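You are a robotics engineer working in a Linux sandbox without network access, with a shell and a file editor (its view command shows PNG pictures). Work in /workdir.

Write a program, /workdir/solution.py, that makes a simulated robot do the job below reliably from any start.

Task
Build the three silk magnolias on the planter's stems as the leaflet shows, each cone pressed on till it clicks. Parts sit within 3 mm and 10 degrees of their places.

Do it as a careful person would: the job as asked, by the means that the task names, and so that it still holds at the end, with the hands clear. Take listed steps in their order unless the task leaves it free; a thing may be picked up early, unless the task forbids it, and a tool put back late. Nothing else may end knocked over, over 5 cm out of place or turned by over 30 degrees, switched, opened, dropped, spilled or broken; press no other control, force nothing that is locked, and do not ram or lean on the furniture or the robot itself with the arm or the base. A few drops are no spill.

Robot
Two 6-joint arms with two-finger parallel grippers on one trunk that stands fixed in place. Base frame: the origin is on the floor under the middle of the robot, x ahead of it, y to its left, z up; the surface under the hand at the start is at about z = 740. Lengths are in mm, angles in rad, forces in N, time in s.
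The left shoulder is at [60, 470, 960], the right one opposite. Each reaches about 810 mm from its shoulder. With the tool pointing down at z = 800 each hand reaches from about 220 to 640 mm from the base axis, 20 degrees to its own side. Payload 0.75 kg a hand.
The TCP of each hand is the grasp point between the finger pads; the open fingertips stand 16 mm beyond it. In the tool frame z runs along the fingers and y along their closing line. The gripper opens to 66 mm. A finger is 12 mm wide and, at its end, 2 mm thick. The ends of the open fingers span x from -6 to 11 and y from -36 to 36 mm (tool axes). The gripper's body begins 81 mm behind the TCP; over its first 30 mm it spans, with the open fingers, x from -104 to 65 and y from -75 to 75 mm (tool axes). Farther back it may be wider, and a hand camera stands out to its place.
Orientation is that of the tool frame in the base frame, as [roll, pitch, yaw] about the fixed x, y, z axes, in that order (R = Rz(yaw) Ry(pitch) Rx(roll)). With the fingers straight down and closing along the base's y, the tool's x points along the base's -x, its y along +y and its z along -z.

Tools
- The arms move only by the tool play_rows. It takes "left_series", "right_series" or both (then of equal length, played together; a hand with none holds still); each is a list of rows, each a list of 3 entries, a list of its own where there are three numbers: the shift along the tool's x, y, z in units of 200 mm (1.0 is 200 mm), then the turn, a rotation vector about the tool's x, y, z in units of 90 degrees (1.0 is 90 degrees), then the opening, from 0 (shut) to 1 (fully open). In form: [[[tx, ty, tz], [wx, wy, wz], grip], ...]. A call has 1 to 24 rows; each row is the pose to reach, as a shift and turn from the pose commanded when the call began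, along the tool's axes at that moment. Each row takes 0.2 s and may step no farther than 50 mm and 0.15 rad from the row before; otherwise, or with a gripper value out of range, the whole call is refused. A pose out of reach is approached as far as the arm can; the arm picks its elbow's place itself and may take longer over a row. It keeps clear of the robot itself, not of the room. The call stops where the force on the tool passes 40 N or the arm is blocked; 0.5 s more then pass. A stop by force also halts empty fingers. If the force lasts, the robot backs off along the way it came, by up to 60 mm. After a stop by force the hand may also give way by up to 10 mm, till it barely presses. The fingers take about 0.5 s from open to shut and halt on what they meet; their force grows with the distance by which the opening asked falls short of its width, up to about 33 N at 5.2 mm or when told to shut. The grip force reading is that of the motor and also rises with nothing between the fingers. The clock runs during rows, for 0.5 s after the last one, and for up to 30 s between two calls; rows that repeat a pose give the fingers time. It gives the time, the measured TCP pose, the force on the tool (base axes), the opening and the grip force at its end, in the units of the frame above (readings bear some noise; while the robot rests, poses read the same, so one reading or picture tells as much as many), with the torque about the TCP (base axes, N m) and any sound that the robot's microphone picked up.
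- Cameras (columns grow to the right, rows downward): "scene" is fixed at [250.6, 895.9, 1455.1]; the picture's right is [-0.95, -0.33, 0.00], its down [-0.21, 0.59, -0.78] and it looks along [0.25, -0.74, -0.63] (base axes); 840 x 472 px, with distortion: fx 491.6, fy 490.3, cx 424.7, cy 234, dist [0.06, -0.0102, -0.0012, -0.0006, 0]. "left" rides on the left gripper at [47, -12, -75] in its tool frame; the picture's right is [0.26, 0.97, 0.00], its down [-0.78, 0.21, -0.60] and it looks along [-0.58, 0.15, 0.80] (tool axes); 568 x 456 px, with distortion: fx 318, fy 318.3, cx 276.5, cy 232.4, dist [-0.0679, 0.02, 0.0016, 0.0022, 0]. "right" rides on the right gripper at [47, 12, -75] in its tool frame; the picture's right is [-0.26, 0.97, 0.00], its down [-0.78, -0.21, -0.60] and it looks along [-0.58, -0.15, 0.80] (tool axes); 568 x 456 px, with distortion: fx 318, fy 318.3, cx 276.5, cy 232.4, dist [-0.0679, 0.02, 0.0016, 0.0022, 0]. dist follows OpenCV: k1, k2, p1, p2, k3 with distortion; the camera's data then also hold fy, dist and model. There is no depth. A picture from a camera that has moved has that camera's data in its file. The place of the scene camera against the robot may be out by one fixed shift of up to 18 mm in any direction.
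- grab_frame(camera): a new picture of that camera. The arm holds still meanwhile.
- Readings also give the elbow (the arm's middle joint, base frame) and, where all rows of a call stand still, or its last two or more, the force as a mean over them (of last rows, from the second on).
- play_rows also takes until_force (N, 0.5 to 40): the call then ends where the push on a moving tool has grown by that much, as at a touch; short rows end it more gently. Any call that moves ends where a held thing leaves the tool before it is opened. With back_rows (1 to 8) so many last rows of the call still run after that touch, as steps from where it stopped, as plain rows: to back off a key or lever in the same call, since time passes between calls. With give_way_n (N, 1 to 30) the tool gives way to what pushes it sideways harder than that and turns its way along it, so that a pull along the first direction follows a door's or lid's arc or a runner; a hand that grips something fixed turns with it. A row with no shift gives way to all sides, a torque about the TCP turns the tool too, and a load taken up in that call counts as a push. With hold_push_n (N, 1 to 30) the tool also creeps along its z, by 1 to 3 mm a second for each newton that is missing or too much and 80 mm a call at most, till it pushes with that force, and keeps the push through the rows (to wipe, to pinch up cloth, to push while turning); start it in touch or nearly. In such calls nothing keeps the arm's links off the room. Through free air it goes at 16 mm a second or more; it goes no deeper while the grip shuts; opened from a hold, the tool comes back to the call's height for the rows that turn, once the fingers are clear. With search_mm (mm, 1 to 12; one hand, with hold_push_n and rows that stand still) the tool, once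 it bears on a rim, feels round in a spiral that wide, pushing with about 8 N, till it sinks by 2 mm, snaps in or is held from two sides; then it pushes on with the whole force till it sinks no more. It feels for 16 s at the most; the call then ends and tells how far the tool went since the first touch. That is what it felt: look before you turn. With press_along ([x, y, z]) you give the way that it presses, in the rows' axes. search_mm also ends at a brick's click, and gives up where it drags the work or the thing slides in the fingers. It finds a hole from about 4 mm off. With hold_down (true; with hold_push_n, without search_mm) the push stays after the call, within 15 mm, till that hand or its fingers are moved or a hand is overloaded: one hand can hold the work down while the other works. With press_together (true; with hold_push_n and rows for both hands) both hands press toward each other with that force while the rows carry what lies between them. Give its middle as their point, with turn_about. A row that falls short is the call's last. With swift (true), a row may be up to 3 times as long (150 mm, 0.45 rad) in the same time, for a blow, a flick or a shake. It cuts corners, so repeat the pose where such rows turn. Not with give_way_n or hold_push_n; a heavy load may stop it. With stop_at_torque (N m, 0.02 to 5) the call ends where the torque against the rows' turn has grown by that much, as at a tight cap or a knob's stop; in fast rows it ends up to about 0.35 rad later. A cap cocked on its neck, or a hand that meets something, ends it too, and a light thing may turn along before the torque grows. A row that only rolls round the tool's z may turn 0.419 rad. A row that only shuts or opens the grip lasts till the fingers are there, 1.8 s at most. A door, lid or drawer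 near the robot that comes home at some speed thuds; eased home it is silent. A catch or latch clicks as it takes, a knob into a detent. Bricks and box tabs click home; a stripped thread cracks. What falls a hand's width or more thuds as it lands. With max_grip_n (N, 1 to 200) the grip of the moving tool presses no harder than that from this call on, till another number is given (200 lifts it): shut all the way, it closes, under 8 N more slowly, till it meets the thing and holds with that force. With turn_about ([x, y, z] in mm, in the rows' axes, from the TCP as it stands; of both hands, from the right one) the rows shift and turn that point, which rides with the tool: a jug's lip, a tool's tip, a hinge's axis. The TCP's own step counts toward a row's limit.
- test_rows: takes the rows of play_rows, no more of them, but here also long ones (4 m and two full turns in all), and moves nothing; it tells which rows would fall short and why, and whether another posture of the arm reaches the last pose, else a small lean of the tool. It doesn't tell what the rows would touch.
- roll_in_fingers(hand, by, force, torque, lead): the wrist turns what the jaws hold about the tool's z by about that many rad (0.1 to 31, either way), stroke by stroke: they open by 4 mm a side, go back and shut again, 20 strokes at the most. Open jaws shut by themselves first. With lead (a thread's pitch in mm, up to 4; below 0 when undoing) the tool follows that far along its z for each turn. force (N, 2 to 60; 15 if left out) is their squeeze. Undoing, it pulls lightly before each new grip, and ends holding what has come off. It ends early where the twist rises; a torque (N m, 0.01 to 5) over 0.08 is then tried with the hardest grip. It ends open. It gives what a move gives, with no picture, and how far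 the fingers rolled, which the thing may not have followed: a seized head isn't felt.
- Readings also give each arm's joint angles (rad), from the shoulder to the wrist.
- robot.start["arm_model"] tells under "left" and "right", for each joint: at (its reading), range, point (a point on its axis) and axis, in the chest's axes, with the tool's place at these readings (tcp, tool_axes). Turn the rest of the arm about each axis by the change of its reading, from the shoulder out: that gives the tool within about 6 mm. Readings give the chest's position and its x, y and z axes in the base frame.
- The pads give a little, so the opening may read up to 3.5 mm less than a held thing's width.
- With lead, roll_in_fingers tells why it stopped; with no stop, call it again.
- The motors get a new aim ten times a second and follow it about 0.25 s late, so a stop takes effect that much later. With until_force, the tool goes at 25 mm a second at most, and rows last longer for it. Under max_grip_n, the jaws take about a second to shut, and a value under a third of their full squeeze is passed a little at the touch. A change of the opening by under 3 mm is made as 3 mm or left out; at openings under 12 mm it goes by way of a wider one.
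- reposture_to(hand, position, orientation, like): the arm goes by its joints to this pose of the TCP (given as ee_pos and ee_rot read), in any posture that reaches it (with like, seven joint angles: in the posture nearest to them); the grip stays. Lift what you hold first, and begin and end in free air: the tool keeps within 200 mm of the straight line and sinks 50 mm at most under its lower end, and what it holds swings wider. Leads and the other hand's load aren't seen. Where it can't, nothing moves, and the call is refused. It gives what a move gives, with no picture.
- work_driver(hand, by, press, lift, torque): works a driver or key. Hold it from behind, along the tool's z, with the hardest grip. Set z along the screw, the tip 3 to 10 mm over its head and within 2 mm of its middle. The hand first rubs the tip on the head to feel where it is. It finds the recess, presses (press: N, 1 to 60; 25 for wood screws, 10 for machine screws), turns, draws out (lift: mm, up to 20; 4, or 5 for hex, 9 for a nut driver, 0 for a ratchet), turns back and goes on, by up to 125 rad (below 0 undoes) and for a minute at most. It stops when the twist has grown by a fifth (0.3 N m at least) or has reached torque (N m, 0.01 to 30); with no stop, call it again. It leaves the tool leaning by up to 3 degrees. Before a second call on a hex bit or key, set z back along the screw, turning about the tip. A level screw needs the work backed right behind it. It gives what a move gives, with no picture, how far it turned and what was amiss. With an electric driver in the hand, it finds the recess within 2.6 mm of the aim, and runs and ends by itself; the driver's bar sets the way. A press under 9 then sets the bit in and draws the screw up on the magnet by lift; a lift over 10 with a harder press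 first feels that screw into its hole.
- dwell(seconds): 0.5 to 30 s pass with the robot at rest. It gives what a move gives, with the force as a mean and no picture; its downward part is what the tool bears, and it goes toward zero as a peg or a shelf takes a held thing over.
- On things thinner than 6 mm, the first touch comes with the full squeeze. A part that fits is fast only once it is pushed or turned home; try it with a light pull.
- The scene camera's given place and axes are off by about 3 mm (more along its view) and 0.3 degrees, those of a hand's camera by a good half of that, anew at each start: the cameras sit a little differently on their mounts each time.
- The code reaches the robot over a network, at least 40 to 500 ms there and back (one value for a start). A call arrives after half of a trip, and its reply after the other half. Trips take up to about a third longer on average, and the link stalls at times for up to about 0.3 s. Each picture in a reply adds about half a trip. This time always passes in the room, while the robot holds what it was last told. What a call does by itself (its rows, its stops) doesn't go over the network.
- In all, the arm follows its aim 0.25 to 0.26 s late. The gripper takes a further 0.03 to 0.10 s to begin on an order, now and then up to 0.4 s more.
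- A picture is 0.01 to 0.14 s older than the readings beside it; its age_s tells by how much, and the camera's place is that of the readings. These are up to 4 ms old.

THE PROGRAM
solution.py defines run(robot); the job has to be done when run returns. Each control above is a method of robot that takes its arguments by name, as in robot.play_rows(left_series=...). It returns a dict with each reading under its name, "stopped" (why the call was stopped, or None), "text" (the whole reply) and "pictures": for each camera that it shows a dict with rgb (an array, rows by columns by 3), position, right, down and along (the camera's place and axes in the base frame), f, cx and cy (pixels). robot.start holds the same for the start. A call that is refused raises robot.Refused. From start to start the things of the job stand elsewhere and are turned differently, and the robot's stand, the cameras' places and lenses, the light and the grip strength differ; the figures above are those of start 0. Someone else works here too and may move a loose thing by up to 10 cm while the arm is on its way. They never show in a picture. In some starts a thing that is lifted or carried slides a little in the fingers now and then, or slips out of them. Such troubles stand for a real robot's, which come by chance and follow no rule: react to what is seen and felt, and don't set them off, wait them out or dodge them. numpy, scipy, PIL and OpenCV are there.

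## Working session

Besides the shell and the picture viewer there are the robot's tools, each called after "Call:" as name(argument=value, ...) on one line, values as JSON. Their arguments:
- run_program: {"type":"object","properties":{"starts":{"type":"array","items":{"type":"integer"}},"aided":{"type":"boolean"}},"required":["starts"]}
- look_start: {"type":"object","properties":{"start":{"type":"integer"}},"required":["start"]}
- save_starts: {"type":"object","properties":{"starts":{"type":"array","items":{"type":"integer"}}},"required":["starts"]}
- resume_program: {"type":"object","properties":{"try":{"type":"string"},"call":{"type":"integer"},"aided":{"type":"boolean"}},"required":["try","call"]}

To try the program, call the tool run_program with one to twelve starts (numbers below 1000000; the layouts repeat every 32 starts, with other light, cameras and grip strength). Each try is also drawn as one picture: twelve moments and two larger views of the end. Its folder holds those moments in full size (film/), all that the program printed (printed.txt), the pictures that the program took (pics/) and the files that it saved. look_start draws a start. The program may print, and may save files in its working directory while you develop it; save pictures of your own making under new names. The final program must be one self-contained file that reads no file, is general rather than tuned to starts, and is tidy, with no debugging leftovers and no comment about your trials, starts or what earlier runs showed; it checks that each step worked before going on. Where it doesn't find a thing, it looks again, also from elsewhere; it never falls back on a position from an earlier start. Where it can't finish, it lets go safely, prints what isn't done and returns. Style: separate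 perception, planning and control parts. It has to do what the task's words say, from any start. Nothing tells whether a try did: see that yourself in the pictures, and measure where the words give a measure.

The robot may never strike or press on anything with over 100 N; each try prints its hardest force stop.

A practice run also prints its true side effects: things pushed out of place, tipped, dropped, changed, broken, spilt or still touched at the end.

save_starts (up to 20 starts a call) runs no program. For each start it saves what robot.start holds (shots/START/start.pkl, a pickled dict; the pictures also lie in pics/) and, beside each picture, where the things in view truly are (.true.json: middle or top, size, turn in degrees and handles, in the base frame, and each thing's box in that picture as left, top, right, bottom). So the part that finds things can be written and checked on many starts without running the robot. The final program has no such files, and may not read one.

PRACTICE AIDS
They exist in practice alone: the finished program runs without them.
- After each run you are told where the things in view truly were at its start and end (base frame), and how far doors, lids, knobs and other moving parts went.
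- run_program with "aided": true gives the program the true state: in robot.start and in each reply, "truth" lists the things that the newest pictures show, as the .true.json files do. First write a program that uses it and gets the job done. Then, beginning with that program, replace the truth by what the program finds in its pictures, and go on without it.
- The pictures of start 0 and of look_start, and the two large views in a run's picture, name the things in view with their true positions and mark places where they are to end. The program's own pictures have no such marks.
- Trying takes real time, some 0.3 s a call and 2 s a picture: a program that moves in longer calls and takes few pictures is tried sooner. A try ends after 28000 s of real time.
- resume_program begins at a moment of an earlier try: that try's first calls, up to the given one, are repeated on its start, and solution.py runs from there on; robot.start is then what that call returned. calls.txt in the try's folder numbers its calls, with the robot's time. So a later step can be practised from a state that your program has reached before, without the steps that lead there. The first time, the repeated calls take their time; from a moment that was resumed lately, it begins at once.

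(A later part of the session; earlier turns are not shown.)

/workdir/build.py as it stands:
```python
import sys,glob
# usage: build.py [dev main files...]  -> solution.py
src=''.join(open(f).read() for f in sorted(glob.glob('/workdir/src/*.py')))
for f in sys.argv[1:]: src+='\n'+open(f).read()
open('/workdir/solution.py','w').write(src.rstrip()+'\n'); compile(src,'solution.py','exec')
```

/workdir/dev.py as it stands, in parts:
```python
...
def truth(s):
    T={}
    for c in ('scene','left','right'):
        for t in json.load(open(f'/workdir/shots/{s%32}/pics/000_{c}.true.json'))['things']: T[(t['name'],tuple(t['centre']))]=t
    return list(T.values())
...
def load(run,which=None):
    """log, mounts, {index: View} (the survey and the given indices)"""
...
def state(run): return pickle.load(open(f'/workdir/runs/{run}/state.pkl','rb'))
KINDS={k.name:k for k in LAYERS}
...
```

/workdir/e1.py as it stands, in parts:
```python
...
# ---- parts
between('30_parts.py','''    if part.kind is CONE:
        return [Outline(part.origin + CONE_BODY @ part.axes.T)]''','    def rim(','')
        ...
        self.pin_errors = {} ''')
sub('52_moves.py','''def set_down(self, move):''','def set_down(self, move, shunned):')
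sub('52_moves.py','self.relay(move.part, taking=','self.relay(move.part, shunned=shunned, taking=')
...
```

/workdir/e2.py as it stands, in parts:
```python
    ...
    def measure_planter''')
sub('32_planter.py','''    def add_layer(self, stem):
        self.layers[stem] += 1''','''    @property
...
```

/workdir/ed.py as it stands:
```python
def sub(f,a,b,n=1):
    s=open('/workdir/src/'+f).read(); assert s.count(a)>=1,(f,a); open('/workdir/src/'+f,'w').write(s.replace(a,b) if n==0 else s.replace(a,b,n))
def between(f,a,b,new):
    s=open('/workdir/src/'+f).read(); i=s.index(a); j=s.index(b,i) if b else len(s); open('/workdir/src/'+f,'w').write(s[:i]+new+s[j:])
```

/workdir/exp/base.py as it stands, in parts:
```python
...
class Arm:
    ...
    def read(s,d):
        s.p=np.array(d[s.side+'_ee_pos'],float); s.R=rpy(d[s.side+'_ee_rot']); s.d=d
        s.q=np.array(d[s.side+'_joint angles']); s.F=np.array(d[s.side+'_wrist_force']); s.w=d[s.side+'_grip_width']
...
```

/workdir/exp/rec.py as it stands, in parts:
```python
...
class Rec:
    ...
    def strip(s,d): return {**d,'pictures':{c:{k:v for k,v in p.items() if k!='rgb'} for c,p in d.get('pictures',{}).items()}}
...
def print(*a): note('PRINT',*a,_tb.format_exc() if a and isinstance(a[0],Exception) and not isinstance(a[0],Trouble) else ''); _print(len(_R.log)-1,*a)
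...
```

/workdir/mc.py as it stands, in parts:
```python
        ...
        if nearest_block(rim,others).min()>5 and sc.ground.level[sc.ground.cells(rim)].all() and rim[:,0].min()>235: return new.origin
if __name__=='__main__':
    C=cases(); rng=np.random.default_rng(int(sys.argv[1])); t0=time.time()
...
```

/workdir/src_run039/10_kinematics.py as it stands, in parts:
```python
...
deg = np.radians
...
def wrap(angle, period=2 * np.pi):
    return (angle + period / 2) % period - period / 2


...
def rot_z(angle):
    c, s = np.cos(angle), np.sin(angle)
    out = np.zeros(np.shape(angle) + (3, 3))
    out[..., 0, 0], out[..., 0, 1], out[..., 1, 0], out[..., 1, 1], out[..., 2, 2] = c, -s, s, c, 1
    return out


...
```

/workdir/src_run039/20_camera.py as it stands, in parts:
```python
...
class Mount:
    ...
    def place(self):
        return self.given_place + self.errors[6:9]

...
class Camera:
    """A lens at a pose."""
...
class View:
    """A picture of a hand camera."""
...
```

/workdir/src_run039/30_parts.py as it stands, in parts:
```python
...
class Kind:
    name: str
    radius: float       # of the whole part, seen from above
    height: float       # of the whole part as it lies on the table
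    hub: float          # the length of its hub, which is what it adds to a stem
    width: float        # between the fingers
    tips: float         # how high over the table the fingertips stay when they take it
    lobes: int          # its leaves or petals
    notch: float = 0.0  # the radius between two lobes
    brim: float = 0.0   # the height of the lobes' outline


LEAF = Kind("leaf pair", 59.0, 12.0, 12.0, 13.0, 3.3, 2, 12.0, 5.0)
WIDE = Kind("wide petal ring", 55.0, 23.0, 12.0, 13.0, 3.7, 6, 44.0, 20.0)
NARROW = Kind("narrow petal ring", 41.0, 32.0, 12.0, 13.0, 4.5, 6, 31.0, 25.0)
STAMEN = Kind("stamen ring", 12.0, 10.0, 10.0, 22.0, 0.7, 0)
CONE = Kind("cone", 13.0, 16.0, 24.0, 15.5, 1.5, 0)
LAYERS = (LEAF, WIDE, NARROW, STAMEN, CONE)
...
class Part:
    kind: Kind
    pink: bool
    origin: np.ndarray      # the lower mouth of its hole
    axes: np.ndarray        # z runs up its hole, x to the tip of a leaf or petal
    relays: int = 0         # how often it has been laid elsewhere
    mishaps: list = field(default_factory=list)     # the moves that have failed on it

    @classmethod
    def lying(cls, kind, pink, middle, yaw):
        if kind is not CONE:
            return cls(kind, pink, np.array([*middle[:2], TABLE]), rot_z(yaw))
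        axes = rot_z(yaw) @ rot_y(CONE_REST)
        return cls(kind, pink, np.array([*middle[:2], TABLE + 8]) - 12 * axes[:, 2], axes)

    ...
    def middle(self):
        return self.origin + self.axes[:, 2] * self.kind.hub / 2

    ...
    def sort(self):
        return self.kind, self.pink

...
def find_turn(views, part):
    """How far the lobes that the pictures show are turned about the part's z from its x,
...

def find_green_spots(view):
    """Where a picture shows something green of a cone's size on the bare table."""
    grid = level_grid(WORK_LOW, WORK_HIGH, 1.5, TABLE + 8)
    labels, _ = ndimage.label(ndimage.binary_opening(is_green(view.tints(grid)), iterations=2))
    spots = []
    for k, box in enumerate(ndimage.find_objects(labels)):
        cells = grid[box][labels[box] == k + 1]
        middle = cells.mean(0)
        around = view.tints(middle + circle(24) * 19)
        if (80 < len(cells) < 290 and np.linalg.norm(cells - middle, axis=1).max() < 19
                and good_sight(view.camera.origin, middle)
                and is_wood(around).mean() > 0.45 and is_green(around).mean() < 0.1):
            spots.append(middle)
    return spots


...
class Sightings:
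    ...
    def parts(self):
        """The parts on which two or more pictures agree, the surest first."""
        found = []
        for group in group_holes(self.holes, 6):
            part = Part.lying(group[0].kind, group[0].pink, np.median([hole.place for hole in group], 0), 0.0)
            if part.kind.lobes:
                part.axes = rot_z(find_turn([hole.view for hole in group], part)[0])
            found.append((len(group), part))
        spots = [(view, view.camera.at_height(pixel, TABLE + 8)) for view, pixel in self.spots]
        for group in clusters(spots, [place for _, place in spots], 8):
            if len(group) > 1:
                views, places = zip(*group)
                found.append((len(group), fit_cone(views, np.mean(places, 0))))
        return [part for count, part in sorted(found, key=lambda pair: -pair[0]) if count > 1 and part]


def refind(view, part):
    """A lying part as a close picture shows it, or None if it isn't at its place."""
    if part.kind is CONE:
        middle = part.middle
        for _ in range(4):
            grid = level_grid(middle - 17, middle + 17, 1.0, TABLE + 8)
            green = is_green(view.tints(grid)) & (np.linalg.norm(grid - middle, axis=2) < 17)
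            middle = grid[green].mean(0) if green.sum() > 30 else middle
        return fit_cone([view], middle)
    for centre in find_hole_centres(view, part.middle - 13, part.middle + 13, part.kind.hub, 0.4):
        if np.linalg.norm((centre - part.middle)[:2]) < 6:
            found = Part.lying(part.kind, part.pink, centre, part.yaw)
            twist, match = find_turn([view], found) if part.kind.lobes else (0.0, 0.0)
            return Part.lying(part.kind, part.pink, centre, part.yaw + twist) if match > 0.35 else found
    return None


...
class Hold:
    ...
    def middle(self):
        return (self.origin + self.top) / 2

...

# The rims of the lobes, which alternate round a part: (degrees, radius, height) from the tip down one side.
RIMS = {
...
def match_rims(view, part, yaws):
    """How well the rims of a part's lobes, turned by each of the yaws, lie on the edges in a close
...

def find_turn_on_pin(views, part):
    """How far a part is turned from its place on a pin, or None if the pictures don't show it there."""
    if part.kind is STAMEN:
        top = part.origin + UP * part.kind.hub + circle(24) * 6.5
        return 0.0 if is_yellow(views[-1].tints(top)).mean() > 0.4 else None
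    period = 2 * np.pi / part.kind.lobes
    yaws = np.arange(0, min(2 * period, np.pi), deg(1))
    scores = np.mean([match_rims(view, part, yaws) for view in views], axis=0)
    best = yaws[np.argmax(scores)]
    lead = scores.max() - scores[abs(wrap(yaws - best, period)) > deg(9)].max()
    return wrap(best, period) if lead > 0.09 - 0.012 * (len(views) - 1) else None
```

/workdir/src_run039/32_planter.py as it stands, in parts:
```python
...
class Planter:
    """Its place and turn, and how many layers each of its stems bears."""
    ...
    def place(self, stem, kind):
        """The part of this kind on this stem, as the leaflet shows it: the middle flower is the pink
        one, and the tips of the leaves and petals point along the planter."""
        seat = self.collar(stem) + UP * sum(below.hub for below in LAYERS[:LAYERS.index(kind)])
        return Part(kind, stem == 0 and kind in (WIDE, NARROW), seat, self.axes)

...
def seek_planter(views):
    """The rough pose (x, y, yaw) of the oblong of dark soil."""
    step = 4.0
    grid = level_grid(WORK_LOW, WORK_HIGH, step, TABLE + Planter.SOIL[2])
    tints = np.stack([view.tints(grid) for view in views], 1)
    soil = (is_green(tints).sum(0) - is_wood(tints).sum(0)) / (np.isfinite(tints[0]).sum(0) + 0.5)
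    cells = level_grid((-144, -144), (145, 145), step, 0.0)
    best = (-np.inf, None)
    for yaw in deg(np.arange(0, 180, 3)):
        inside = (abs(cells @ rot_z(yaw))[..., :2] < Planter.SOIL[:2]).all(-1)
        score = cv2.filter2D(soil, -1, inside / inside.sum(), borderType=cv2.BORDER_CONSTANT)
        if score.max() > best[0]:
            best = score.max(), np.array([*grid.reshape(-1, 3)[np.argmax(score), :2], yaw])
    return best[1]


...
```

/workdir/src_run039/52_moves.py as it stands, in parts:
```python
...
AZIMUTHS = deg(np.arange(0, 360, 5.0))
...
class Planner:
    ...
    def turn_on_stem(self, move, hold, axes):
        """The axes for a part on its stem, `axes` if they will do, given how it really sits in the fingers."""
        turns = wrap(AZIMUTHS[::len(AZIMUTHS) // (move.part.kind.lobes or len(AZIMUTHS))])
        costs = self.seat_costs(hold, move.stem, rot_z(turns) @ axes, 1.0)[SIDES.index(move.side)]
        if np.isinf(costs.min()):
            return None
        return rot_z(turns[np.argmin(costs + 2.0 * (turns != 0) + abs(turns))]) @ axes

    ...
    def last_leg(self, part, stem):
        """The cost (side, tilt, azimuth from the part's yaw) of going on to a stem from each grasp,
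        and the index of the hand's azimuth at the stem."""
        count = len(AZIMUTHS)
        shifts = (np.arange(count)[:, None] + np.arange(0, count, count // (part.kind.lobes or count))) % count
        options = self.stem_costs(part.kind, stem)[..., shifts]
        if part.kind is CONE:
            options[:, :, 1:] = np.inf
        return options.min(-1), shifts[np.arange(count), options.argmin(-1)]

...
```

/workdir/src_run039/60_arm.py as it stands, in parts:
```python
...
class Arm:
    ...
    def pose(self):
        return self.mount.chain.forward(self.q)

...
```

```bash
cd /workdir && export OMP_NUM_THREADS=1 OPENBLAS_NUM_THREADS=1 && tail -n 1 o1.txt; tail -n 1 o2.txt; cat > par.py <<'E'
from dev import *
from types import SimpleNamespace as NS
def cases():
    out=[]
    for h in (0,1):
        for c in pickle.load(open(f'par{h}.pkl','rb')):
            vs=[]
            for w in c['views']:
                v=View.__new__(View); v.image=w['image'].astype(np.float32); v.camera=Camera.__new__(Camera); v.camera.__dict__.update(w['cam']); v.mount=NS(cast=w['cast']); vs.append(v)
            c['views']=vs; c['part']=Part(KINDS[c['kind']],c['pink'],c['origin'],rot_z(c['yaw'])); c['sign']=1 if abs(wrap(c['true']-c['yaw'],deg(120)))<deg(30) else -1
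            out.append(c)
    return out
def report(C,f):
    t=time.time()
    for c in C: c['m']=f(c)*c['sign']
    print('time each %.3f'%((time.time()-t)/len(C)))
    for where in('survey','close'):
        for k in (WIDE,NARROW):
            for pink in (False,True):
                m=np.array([c['m'] for c in C if c['where']==where and c['kind']==k.name and c['pink']==pink])
                print(where,k.name,pink,len(m),'wrong',(m<=0).sum(),'mean %.3f sd %.3f'%(m.mean(),m.std()),np.round(np.sort(m)[:5],3))
if __name__=='__main__':
    C=cases(); print(len(C))
    e=np.degrees([wrap(c['true']-c['yaw'],deg(60)) for c in C if c['where']=='survey']); print('survey yaw err',e.mean(),e.std(),abs(e).max())
    def f(c):
        y=deg(np.r_[-4:5,56:65])
        s=np.mean([match_rims(v,c['part'],y) for v in c['views']],0)
        return s[1:8].max()-s[10:17].max()
    report(C,f)
E
python3 par.py
```

```text
039_start115 258
039_start116 255
513
survey yaw err -0.2769230769230919 0.5819778559808524 2.0000000000000155
time each 0.032
survey wide petal ring False 84 wrong 0 mean 0.177 sd 0.027 [0.13 0.14 0.14 0.14 0.14]
survey wide petal ring True 44 wrong 0 mean 0.102 sd 0.019 [0.07 0.07 0.08 0.08 0.08]
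survey narrow petal ring False 88 wrong 0 mean 0.142 sd 0.019 [0.1  0.1  0.1  0.1  0.11]
survey narrow petal ring True 44 wrong 0 mean 0.051 sd 0.014 [0.01 0.02 0.03 0.03 0.03]
close wide petal ring False 85 wrong 0 mean 0.275 sd 0.035 [0.18 0.21 0.22 0.22 0.23]
close wide petal ring True 42 wrong 0 mean 0.265 sd 0.040 [0.17 0.18 0.19 0.2  0.2 ]
close narrow petal ring False 84 wrong 0 mean 0.317 sd 0.031 [0.24 0.25 0.25 0.26 0.27]
close narrow petal ring True 42 wrong 0 mean 0.284 sd 0.035 [0.2  0.21 0.24 0.24 0.24]
```

```bash
cd /workdir && export OMP_NUM_THREADS=1 OPENBLAS_NUM_THREADS=1 && cat > t_par2.py <<'E'
from dev import *
import re
print([ [t['yaw'] for t in truth(s) if t['name']=='stem planter'][0] for s in range(32)])
rows=[]
for d in sorted(glob.glob('runs/02[012]_*')+glob.glob('runs/019_*')):
    run=d[5:]
    if not os.path.exists(d+'/state.pkl'): continue
    notes=[l for l in open(d+'/notes.txt') if l[0].isdigit()]
    want={};cur=None
    for l in notes:
        if 'MOVE' in l: cur=l
        if cur and 'petal' in cur and ' turn ' in l: want[int(l.split()[0])]=cur
    if not want: continue
    L,M,V=load(run,set(want)); S=state(run)[0]
    for i,mv in want.items():
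        if i not in V or not V[i].truth: continue
        v=V[i]; kind=NARROW if 'narrow' in mv else WIDE; stem=int(mv.split('->')[1].split()[0])
        pl=Planter(S[max(k for k in S if k<=i)]['planter'][0]); p=pl.place(stem,kind)
        T=[t for t in v.truth if t['name']==kind.name and np.linalg.norm(np.array(t['centre'][:2])-p.middle[:2])<15]
        if not T: continue
        y=np.arange(0,120); s=match_rims(v,p,deg(y)); true=np.degrees(wrap(deg(T[0]['yaw'])-p.yaw,deg(120)))
        near=abs(wrap(y-true,120))<6; other=abs(wrap(y-true-60,120))<9
        rows.append((kind.name,'pink' in mv,s[near].max()-s[other].max(),s[near].max()-s[~near&~other&(abs(wrap(y-true,120))>9)].max()))
for k in (WIDE,NARROW):
    for pink in (False,True):
        m=np.array([r[2:] for r in rows if r[0]==k.name and r[1]==pink]); print(k.name,pink,len(m),m.mean(0),m.std(0),np.sort(m[:,0])[:6])
E
python3 t_par2.py; grep -h -A40 "MOVE.*petal" runs/03[29]_*/notes.txt | grep -c . ; python3 - <<'E'
import glob,collections
C=collections.Counter()
for f in glob.glob('/workdir/runs/02[35]_*/notes.txt')+glob.glob('/workdir/runs/03[29]_*/notes.txt'):
    cur=''
    for l in open(f):
        if 'MOVE' in l: cur=l
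        if 'petal' in cur and ' turn ' in l:
            w=l.split(); C[('wide' if 'wide' in cur else 'narrow', w[4] if w[4]=='None' else abs(int(w[4]))//4*4)]+=1
print(sorted(C.items(),key=str))
E
```

```text
[97.0, -120.0, -94.0, -106.0, -79.0, -1.0, 91.0, -156.0, -89.0, -89.0, -108.0, -91.0, -80.0, -93.0, -5.0, -104.0, 80.0, -90.0, -108.0, 71.0, -87.0, -93.0, -96.0, -62.0, 100.0, 139.0, 112.0, 91.0, -91.0, -102.0, 96.0, 92.0]
wide petal ring False 57 [0.25 0.33] [0.08 0.1 ] [-0.02 -0.01  0.    0.    0.14  0.16]
wide petal ring True 28 [0.22 0.33] [0.03 0.03] [0.17 0.18 0.18 0.18 0.18 0.19]
narrow petal ring False 64 [0.2  0.21] [0.05 0.06] [0.04 0.12 0.12 0.12 0.13 0.14]
narrow petal ring True 35 [0.18 0.19] [0.04 0.04] [0.11 0.12 0.12 0.13 0.13 0.13]
2547
[(('narrow', 0), 118), (('narrow', 4), 20), (('narrow', 8), 3), (('wide', 0), 124), (('wide', 12), 1), (('wide', 4), 15)]
```

```bash
cd /workdir && export OMP_NUM_THREADS=1 OPENBLAS_NUM_THREADS=1 && cat plan_all.py pa.sh; sed -n 1,40p off.py; cat ed.py
```

```text
exec(open('off.py').read())
SC=scenes()
def routeok(S,m):
    p=m.part; ch=CH[m.side]; pos,ax=grasp_pose(p,m.azimuth,m.tilt); h=Hold.of(p,pos,ax); a=ch.inverse(pos+HOVER*UP,ax)
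    pos2,ax2=h.hand_pose(m.goal.origin,m.goal.axes); lift=HOVER if m.stem is None else S.planter.tip(m.stem)[2]-m.goal.origin[2]+PIN_HOVER
    b=ch.inverse(pos2+lift*UP,ax2); assert joint_margin(b)>0
    return find_route(ch,Room(S,p),a,b,p.kind.width,h.balls()) is not None and find_route(ch,Room(S),lookout(m.side,*REST),a,30) is not None
for s in map(int,sys.argv[1:]):
    S=SC[s]; P0=S.home=S.planter.pose.copy(); o=[]; t=time.time(); n=0
    for k in range(50):
        m=Strategy(S,CH).next_step(n<7,False)
        if m is None: break
        if isinstance(m,Shift):
            d=m.poses[-1]-S.planter.pose; q=CH[m.side].inverse(m.grip_point-m.axes@PAD,m.axes); o.append('SHIFT[%s%d %.0f,%.0f,%.0f e%.2f sw%.0f]'%(m.side[0],m.stem,d[0],d[1],np.degrees(d[2]),q[2],np.degrees(np.linalg.norm(log_rot(CH[m.side].forward(q+m.stroke)[1]@m.axes.T))))); S.planter.pose=m.poses[-1]; n+=1; continue
        tag=m.part.kind.name[0]+m.side[0].upper()+('' if routeok(S,m) else 'NOROUTE'); S.loose.remove(m.part)
        if m.stem is None: m.goal.relays=m.part.relays+1; S.loose.append(m.goal); tag+='>'
        else: S.planter.layers[m.stem]+=1; tag+='%.0f'%m.cost
        o.append(tag)
    print(s,'OK' if not S.loose else 'LEFT '+str([str(p) for p in S.loose]),len(o),'moved %.0f %.0f'%(np.linalg.norm((S.planter.pose-P0)[:2]),np.degrees(S.planter.pose-P0)[2]),' '.join(o),'%.0fs'%(time.time()-t),flush=True)
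export OMP_NUM_THREADS=1 OPENBLAS_NUM_THREADS=1
python3 plan_all.py $(seq 0 2 30) > o1.txt 2>&1 &
python3 plan_all.py $(seq 1 2 31) > o2.txt 2>&1
wait
cat o1.txt o2.txt | sort -n > o.txt
exec(open('dev.py').read())
import warnings; warnings.simplefilter('ignore')
KN={'leaf pair':LEAF,'wide petal ring':WIDE,'narrow petal ring':NARROW,'stamen ring':STAMEN,'flower cone':CONE}
CH={s:Chain(SHOULDER[s]) for s in SIDES}
def scenes():
    SC=pickle.load(open('/workdir/scenes.pkl','rb')); K={k.name:k for k in LAYERS}; out=[]
    for S in SC:
        g=Ground(); g.wood,g.known=S.ground.wood,S.ground.known; g._derive()
        out.append(Scene(Planter(S.planter.pose),[Part(K[p.kind.name],p.pink,p.origin,p.axes) for p in S.loose],g))
    return out
def sub(f,a,b,n=1):
    s=open('/workdir/src/'+f).read(); assert s.count(a)>=1,(f,a); open('/workdir/src/'+f,'w').write(s.replace(a,b) if n==0 else s.replace(a,b,n))
def between(f,a,b,new):
    s=open('/workdir/src/'+f).read(); i=s.index(a); j=s.index(b,i) if b else len(s); open('/workdir/src/'+f,'w').write(s[:i]+new+s[j:])
```

```bash
cd /workdir && export OMP_NUM_THREADS=1 OPENBLAS_NUM_THREADS=1 && python3 - <<'E'
# give the offline scenes the true petal parity and the new planter convention
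s=open('off.py').read()
s=s.replace("    return out\n","""    for s,S in enumerate(out):
        S.planter.pose[2]=wrap(S.planter.pose[2]+np.pi/2,np.pi)-np.pi/2
        for p in S.loose:
            if p.kind in(WIDE,NARROW):
                t=min([t for t in truth(s) if t['name']==p.kind.name],key=lambda t:np.linalg.norm(t['centre'][:2]-p.middle[:2]))
                if abs(wrap(deg(t['yaw'])-p.yaw,deg(120)))>deg(30): p.axes=rot_z(p.yaw+deg(60))
    return out
""")
open('off.py','w').write(s)
E
time bash pa.sh; cp o.txt o_before.txt
python3 - <<'E'
from ed import *
sub('30_parts.py','''    lobes: int          # its leaves or petals
''','''    lobes: int = 0      # its leaves or petals
    symmetry: int = 0   # in how many turns it looks the same: long and short petals alternate
''')
sub('30_parts.py','3.3, 2, 12.0, 5.0)','3.3, 2, 2, 12.0, 5.0)')
sub('30_parts.py','3.7, 6, 44.0, 20.0)','3.7, 6, 3, 44.0, 20.0)')
sub('30_parts.py','4.5, 6, 31.0, 25.0)','4.5, 6, 3, 31.0, 25.0)')
sub('30_parts.py','22.0, 0.7, 0)','22.0, 0.7)')
sub('30_parts.py','15.5, 1.5, 0)','15.5, 1.5)')
sub('30_parts.py','x to the tip of a leaf or petal','x to the tip of a leaf or of a long petal')
s=open('src/30_parts.py').read()
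i=s.index('# The rims of the lobes, which alternate'); j=s.index('def find_turn_on_pin')
block=s[i:j]; s=s[:i]+s[j:]
s=s.replace('def find_green_spots',block+'''def find_yaw(views, part):
    """A lying part's yaw, with its long petals told from the short ones, and how well its outline matches."""
    twist, match = find_turn(views, part)
    twists = twist + np.array([0, 2 * np.pi / part.kind.lobes])
    scores = [np.mean([match_rims(view, part, guess + deg(np.arange(-4, 5))) for view in views], axis=0).max()
              for guess in twists]
    return part.yaw + wrap(twists[np.argmax(scores)], 2 * np.pi / part.kind.symmetry), match


def find_green_spots''',1)
open('src/30_parts.py','w').write(s)
sub('30_parts.py','rot_z(find_turn([hole.view for hole in group], part)[0])','rot_z(find_yaw([hole.view for hole in group], part)[0])')
sub('30_parts.py','''            twist, match = find_turn([view], found) if part.kind.lobes else (0.0, 0.0)
            return Part.lying(part.kind, part.pink, centre, part.yaw + twist) if match > 0.35 else found
''','''            yaw, match = find_yaw([view], found) if part.kind.lobes else (0.0, 0.0)
            return Part.lying(part.kind, part.pink, centre, yaw) if match > 0.35 else found
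''')
between('30_parts.py','    period = 2 * np.pi / part.kind.lobes\n    yaws',None,'''    lobe, period = 2 * np.pi / part.kind.lobes, 2 * np.pi / part.kind.symmetry
    yaws = wrap(np.arange(0, period, deg(1)), period)
    scores = np.mean([match_rims(view, part, yaws) for view in views], axis=0)
    best = yaws[np.argmax(scores)]
    if scores.max() - scores[abs(wrap(yaws - best, lobe)) > deg(9)].max() < 0.09 - 0.012 * (len(views) - 1):
        return None
    return best if scores.max() > scores[abs(yaws) <= lobe / 2].max() + 0.08 else wrap(best, lobe)
''')
sub('52_moves.py','(move.part.kind.lobes or len(AZIMUTHS))','(move.part.kind.symmetry or len(AZIMUTHS))')
sub('52_moves.py','count // (part.kind.lobes or count)','count // (part.kind.symmetry or count)')
sub('32_planter.py','''    """The rough pose (x, y, yaw) of the oblong of dark soil."""''','''    """The rough pose (x, y, yaw) of the oblong of dark soil, with its x to the robot's right."""''')
sub('32_planter.py','deg(np.arange(0, 180, 3))','deg(np.arange(-180, 0, 3))')
sub('32_planter.py','''the middle flower is the pink
        one, and the tips of the leaves and petals point along the planter."""''','''the middle flower is the pink
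        one, the leaves lie along the planter, and a long petal of each ring points to its right end."""''')
E
python3 lint.py; time bash pa.sh; python3 - <<'E'
import re
for f in('o_before.txt','o.txt'):
    L=open(f).read().strip().split('\n'); T=' '.join(L)
    c=[int(x) for x in re.findall(r' [wn][LR](\d+)',T)]
    print(f,sum('OK' in l for l in L),'relays',{k:len(re.findall(k+r'[LR]\w*>',T)) for k in 'lwnsc'},'shifts',T.count('SHIFT'),'noroute',T.count('NOROUTE'),'ring cost mean %.2f'%(sum(c)/len(c)),'>=4:',sum(x>=4 for x in c),'>=6:',sum(x>=6 for x in c))
E
```

```text
never loaded: ['__init__', '__str__', '_']
undefined: set()
blank runs: [] single before banner []
Still running in the background as job /tmp/bash_jobs.1000/604f222ca444 (pid 15587).
real	6m56.147s
user	13m34.916s
sys	0m2.080s
```

```bash
cd /workdir && cat /tmp/bash_jobs.1000/604f222ca444/stdout; sed -E 's/SHIFT\[[^]]*\]/SH/g' o.txt | cut -c1-150
```

```text
never loaded: ['__init__', '__str__', '_']
undefined: set()
blank runs: [] single before banner []
o_before.txt 32 relays {'l': 23, 'w': 19, 'n': 30, 's': 15, 'c': 76} shifts 22 noroute 0 ring cost mean 1.15 >=4: 8 >=6: 3
o.txt 32 relays {'l': 23, 'w': 20, 'n': 33, 's': 15, 'c': 76} shifts 22 noroute 0 ring cost mean 1.16 >=4: 8 >=6: 2
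0 OK 21 moved 42 -16 SH sL> lL1 lR2 lR> lL1 wL0 wL2 wL1 nL1 nR1 nR> nL1 sL0 sR2 sL1 cR3 cR> cL3 cL> cL3 27s
1 OK 19 moved 0 0 lR1 lL1 lR> lL1 wL1 wL2 wL1 nR0 nR> nL1 nR> nL2 sR1 sL1 sL1 cR3 cL3 cR> cR3 16s
2 OK 21 moved 47 -15 sR> SH lL> cR> cL> lR1 lL1 lR1 wL1 wL9 wL1 nR0 nL2 nR1 sR1 sL1 sR1 cR3 cL5 cL> cL3 36s
3 OK 22 moved 31 12 SH lR1 lL2 lR4 wL1 wL> wL> wR1 wL> wR1 nR0 nR> nL1 nR1 sR1 sL1 sR1 cR4 cR> cL3 cR> cR3 31s
4 OK 18 moved 0 0 sR> lL1 lR3 lL6 wL0 wL> wR2 wL1 nL1 nR2 nR> nL1 sL1 sR2 sL1 cL3 cR3 cR5 13s
5 OK 23 moved 38 13 SH SH cL> lR1 lL1 lR4 wL0 wL1 wL0 nR0 nR> nL3 nR> nL1 sL1 sL3 sR4 cR> cR3 cR> cL3 cL> cL3 47s
6 OK 25 moved 77 7 nL> SH sR> sR> SH SH cL> lL1 lR1 lR3 wL0 wL2 wL1 nR1 nL2 nR> nL1 sR1 sL1 sR2 cR5 cR> cL4 cL> cL3 89s
7 OK 20 moved 27 8 SH cR> lL1 lR> lL1 lR3 wL1 wL1 wL1 nR0 nL1 nR2 sR0 sL1 sL2 cR3 cR> cL3 cR> cR3 16s
8 OK 20 moved 0 0 lL1 lR1 lR> lL1 wL0 wL> wR1 wL1 nR1 nR> nL1 nR> nL1 sL1 sR2 sL2 cR3 cR> cL3 cR5 15s
9 OK 21 moved 0 0 sR> lR1 lL1 lR> lR2 wL0 wL> wR1 wL2 nR0 nR> nL1 nR1 sR1 sL3 sR2 cR3 cR> cL3 cL> cL3 16s
10 OK 20 moved 25 -3 SH sL> lR1 lL4 lR4 wL2 wL> wR1 wR5 nR0 nR> nL2 nR2 sR1 sL2 sL> sR1 cR3 cL4 cR5 16s
11 OK 22 moved 31 -12 SH sL> cR> cR> lR1 lL1 lR2 wL0 wL> wR1 wL1 nR0 nL1 nR1 sL1 sL7 sL3 cR3 cR> cL3 cR> cR3 57s
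12 OK 22 moved 0 0 lR> lR1 lL1 lR2 wL1 wL> wR1 wL> wR1 nR0 nR> nL1 nR2 sR1 sL1 sR1 cL> cL3 cR> cR3 cR> cR3 22s
13 OK 23 moved 42 16 SH sL> cL> lL1 lR3 lR> lL1 wL0 wL3 wL1 nL1 nR2 nR> nL1 sL0 sR2 sL1 cL> cL3 cL> cR3 cL> cL3 55s
14 OK 22 moved 40 -19 SH SH lR1 lR2 lL7 wL0 wL2 cL> wL> wR4 nR0 nR2 nR1 sL1 sR> sR2 sL2 cL3 cL> cR5 cL> cL2 90s
15 OK 20 moved 0 0 cL> lL1 lR> lL1 lR> lL1 wL0 wL1 wL0 nL1 nL1 nR> nL1 sL1 sL1 sL4 cL3 cL4 cL> cL3 22s
16 OK 22 moved 0 0 cL> lL1 lR4 lR> lL1 wL0 wL1 wL0 nR2 nR> nL1 nR> nL1 sL1 sL1 sL1 cL> cL3 cR> cR3 cL> cL3 19s
17 OK 21 moved 0 0 lL> cL> cR> lL1 lR1 lR> lL1 wL0 wL3 wL1 nR1 nL1 nR> nL1 sR1 sL1 sL1 cL3 cR3 cL> cL3 15s
18 OK 18 moved 0 0 lR1 lL1 lR> lL1 wL1 wL4 wL1 nR0 nR> nL1 nR> nL1 sL1 sR2 sL1 cL3 cL3 cL5 19s
19 OK 22 moved 0 0 cL> cL> lL1 lL> lL1 lR5 wL0 wL1 wL1 nR1 nR> nL2 nR> nR2 sL0 sL1 sL1 cL4 cL> cL3 cL> cL3 91s
20 OK 19 moved 0 0 cL> cL> lL1 lR1 lR> lL1 wL0 wL6 wL1 nR1 nL1 nR5 sL0 sR1 sL1 cL3 cL6 cL> cL3 15s
21 OK 22 moved 66 1 SH SH cL> lR1 lL1 lL> lL2 wL0 wL1 wL1 nR0 nL1 nR> nL1 sR0 sL1 sL1 cR5 cR> cL3 cR> cR3 29s
22 OK 17 moved 0 0 lR1 lL1 lR4 wL1 wL> wR1 wR2 nR0 nR> nL1 nR2 sR1 sL1 sR2 cR3 cL3 cL3 16s
23 OK 19 moved 28 0 SH lL1 lR2 lR> lL2 wL0 wL> wR2 wL2 nL1 nR1 nR> nL2 sL1 sR1 sL2 cR3 cL3 cR5 13s
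24 OK 19 moved 28 0 SH lR1 lL1 lR2 wL0 wL> wR1 wR4 nR0 nR> nL1 nR1 sR1 sL1 sR3 cL3 cR3 cL> cR3 16s
25 OK 22 moved 0 0 sR> sL> cL> cR> lL1 lR1 lR2 wL0 wL> wR1 wL1 nR1 nR1 nR1 sL1 sR1 sL1 cR3 cR> cR3 cL> cL3 14s
26 OK 24 moved 40 -19 SH SH lL> cL> cR> lL1 lR3 lR> lL1 wL0 wL4 wL0 nL1 nR1 nR> nL1 sL1 sR1 sL1 cL3 cL> cR3 cR> cL3 57s
27 OK 20 moved 0 0 cL> lL1 lR2 lR> lL1 wL0 wL1 wL1 nL1 nR1 nR> nL1 sL1 sR2 sL4 cL3 cL> cL3 cL> cL3 15s
28 OK 22 moved 23 -9 SH sL> cR> cL> lR1 lL1 lR5 wL0 wL2 wL1 nR0 nL3 nR> nL1 sL1 sR1 sL1 cR7 cL> cL3 cR> cR2 22s
29 OK 19 moved 0 0 lL1 lR1 lR3 wL1 wL> wL> wR1 wL3 nR0 nL2 nR2 sL1 sR1 sR1 cR4 cR> cL3 cL> cL3 22s
30 OK 23 moved 26 -3 SH lR1 lL1 lR> lR2 wL0 wL> wR1 wL> wR2 nR0 nR> nL1 nR2 sL1 sR1 sL> sR2 cR3 cR> cL3 cL> cL2 19s
31 OK 21 moved 0 0 cR> lL1 lR1 lR> lL2 wL0 wL> wR1 wL1 nR1 nR> nL1 nR> nL2 sR1 sL1 sL3 cR3 cL3 cR> cR3 20s
```

```bash
cd /workdir && python3 build.py exp/rec.py
```

```text
(no output)
```

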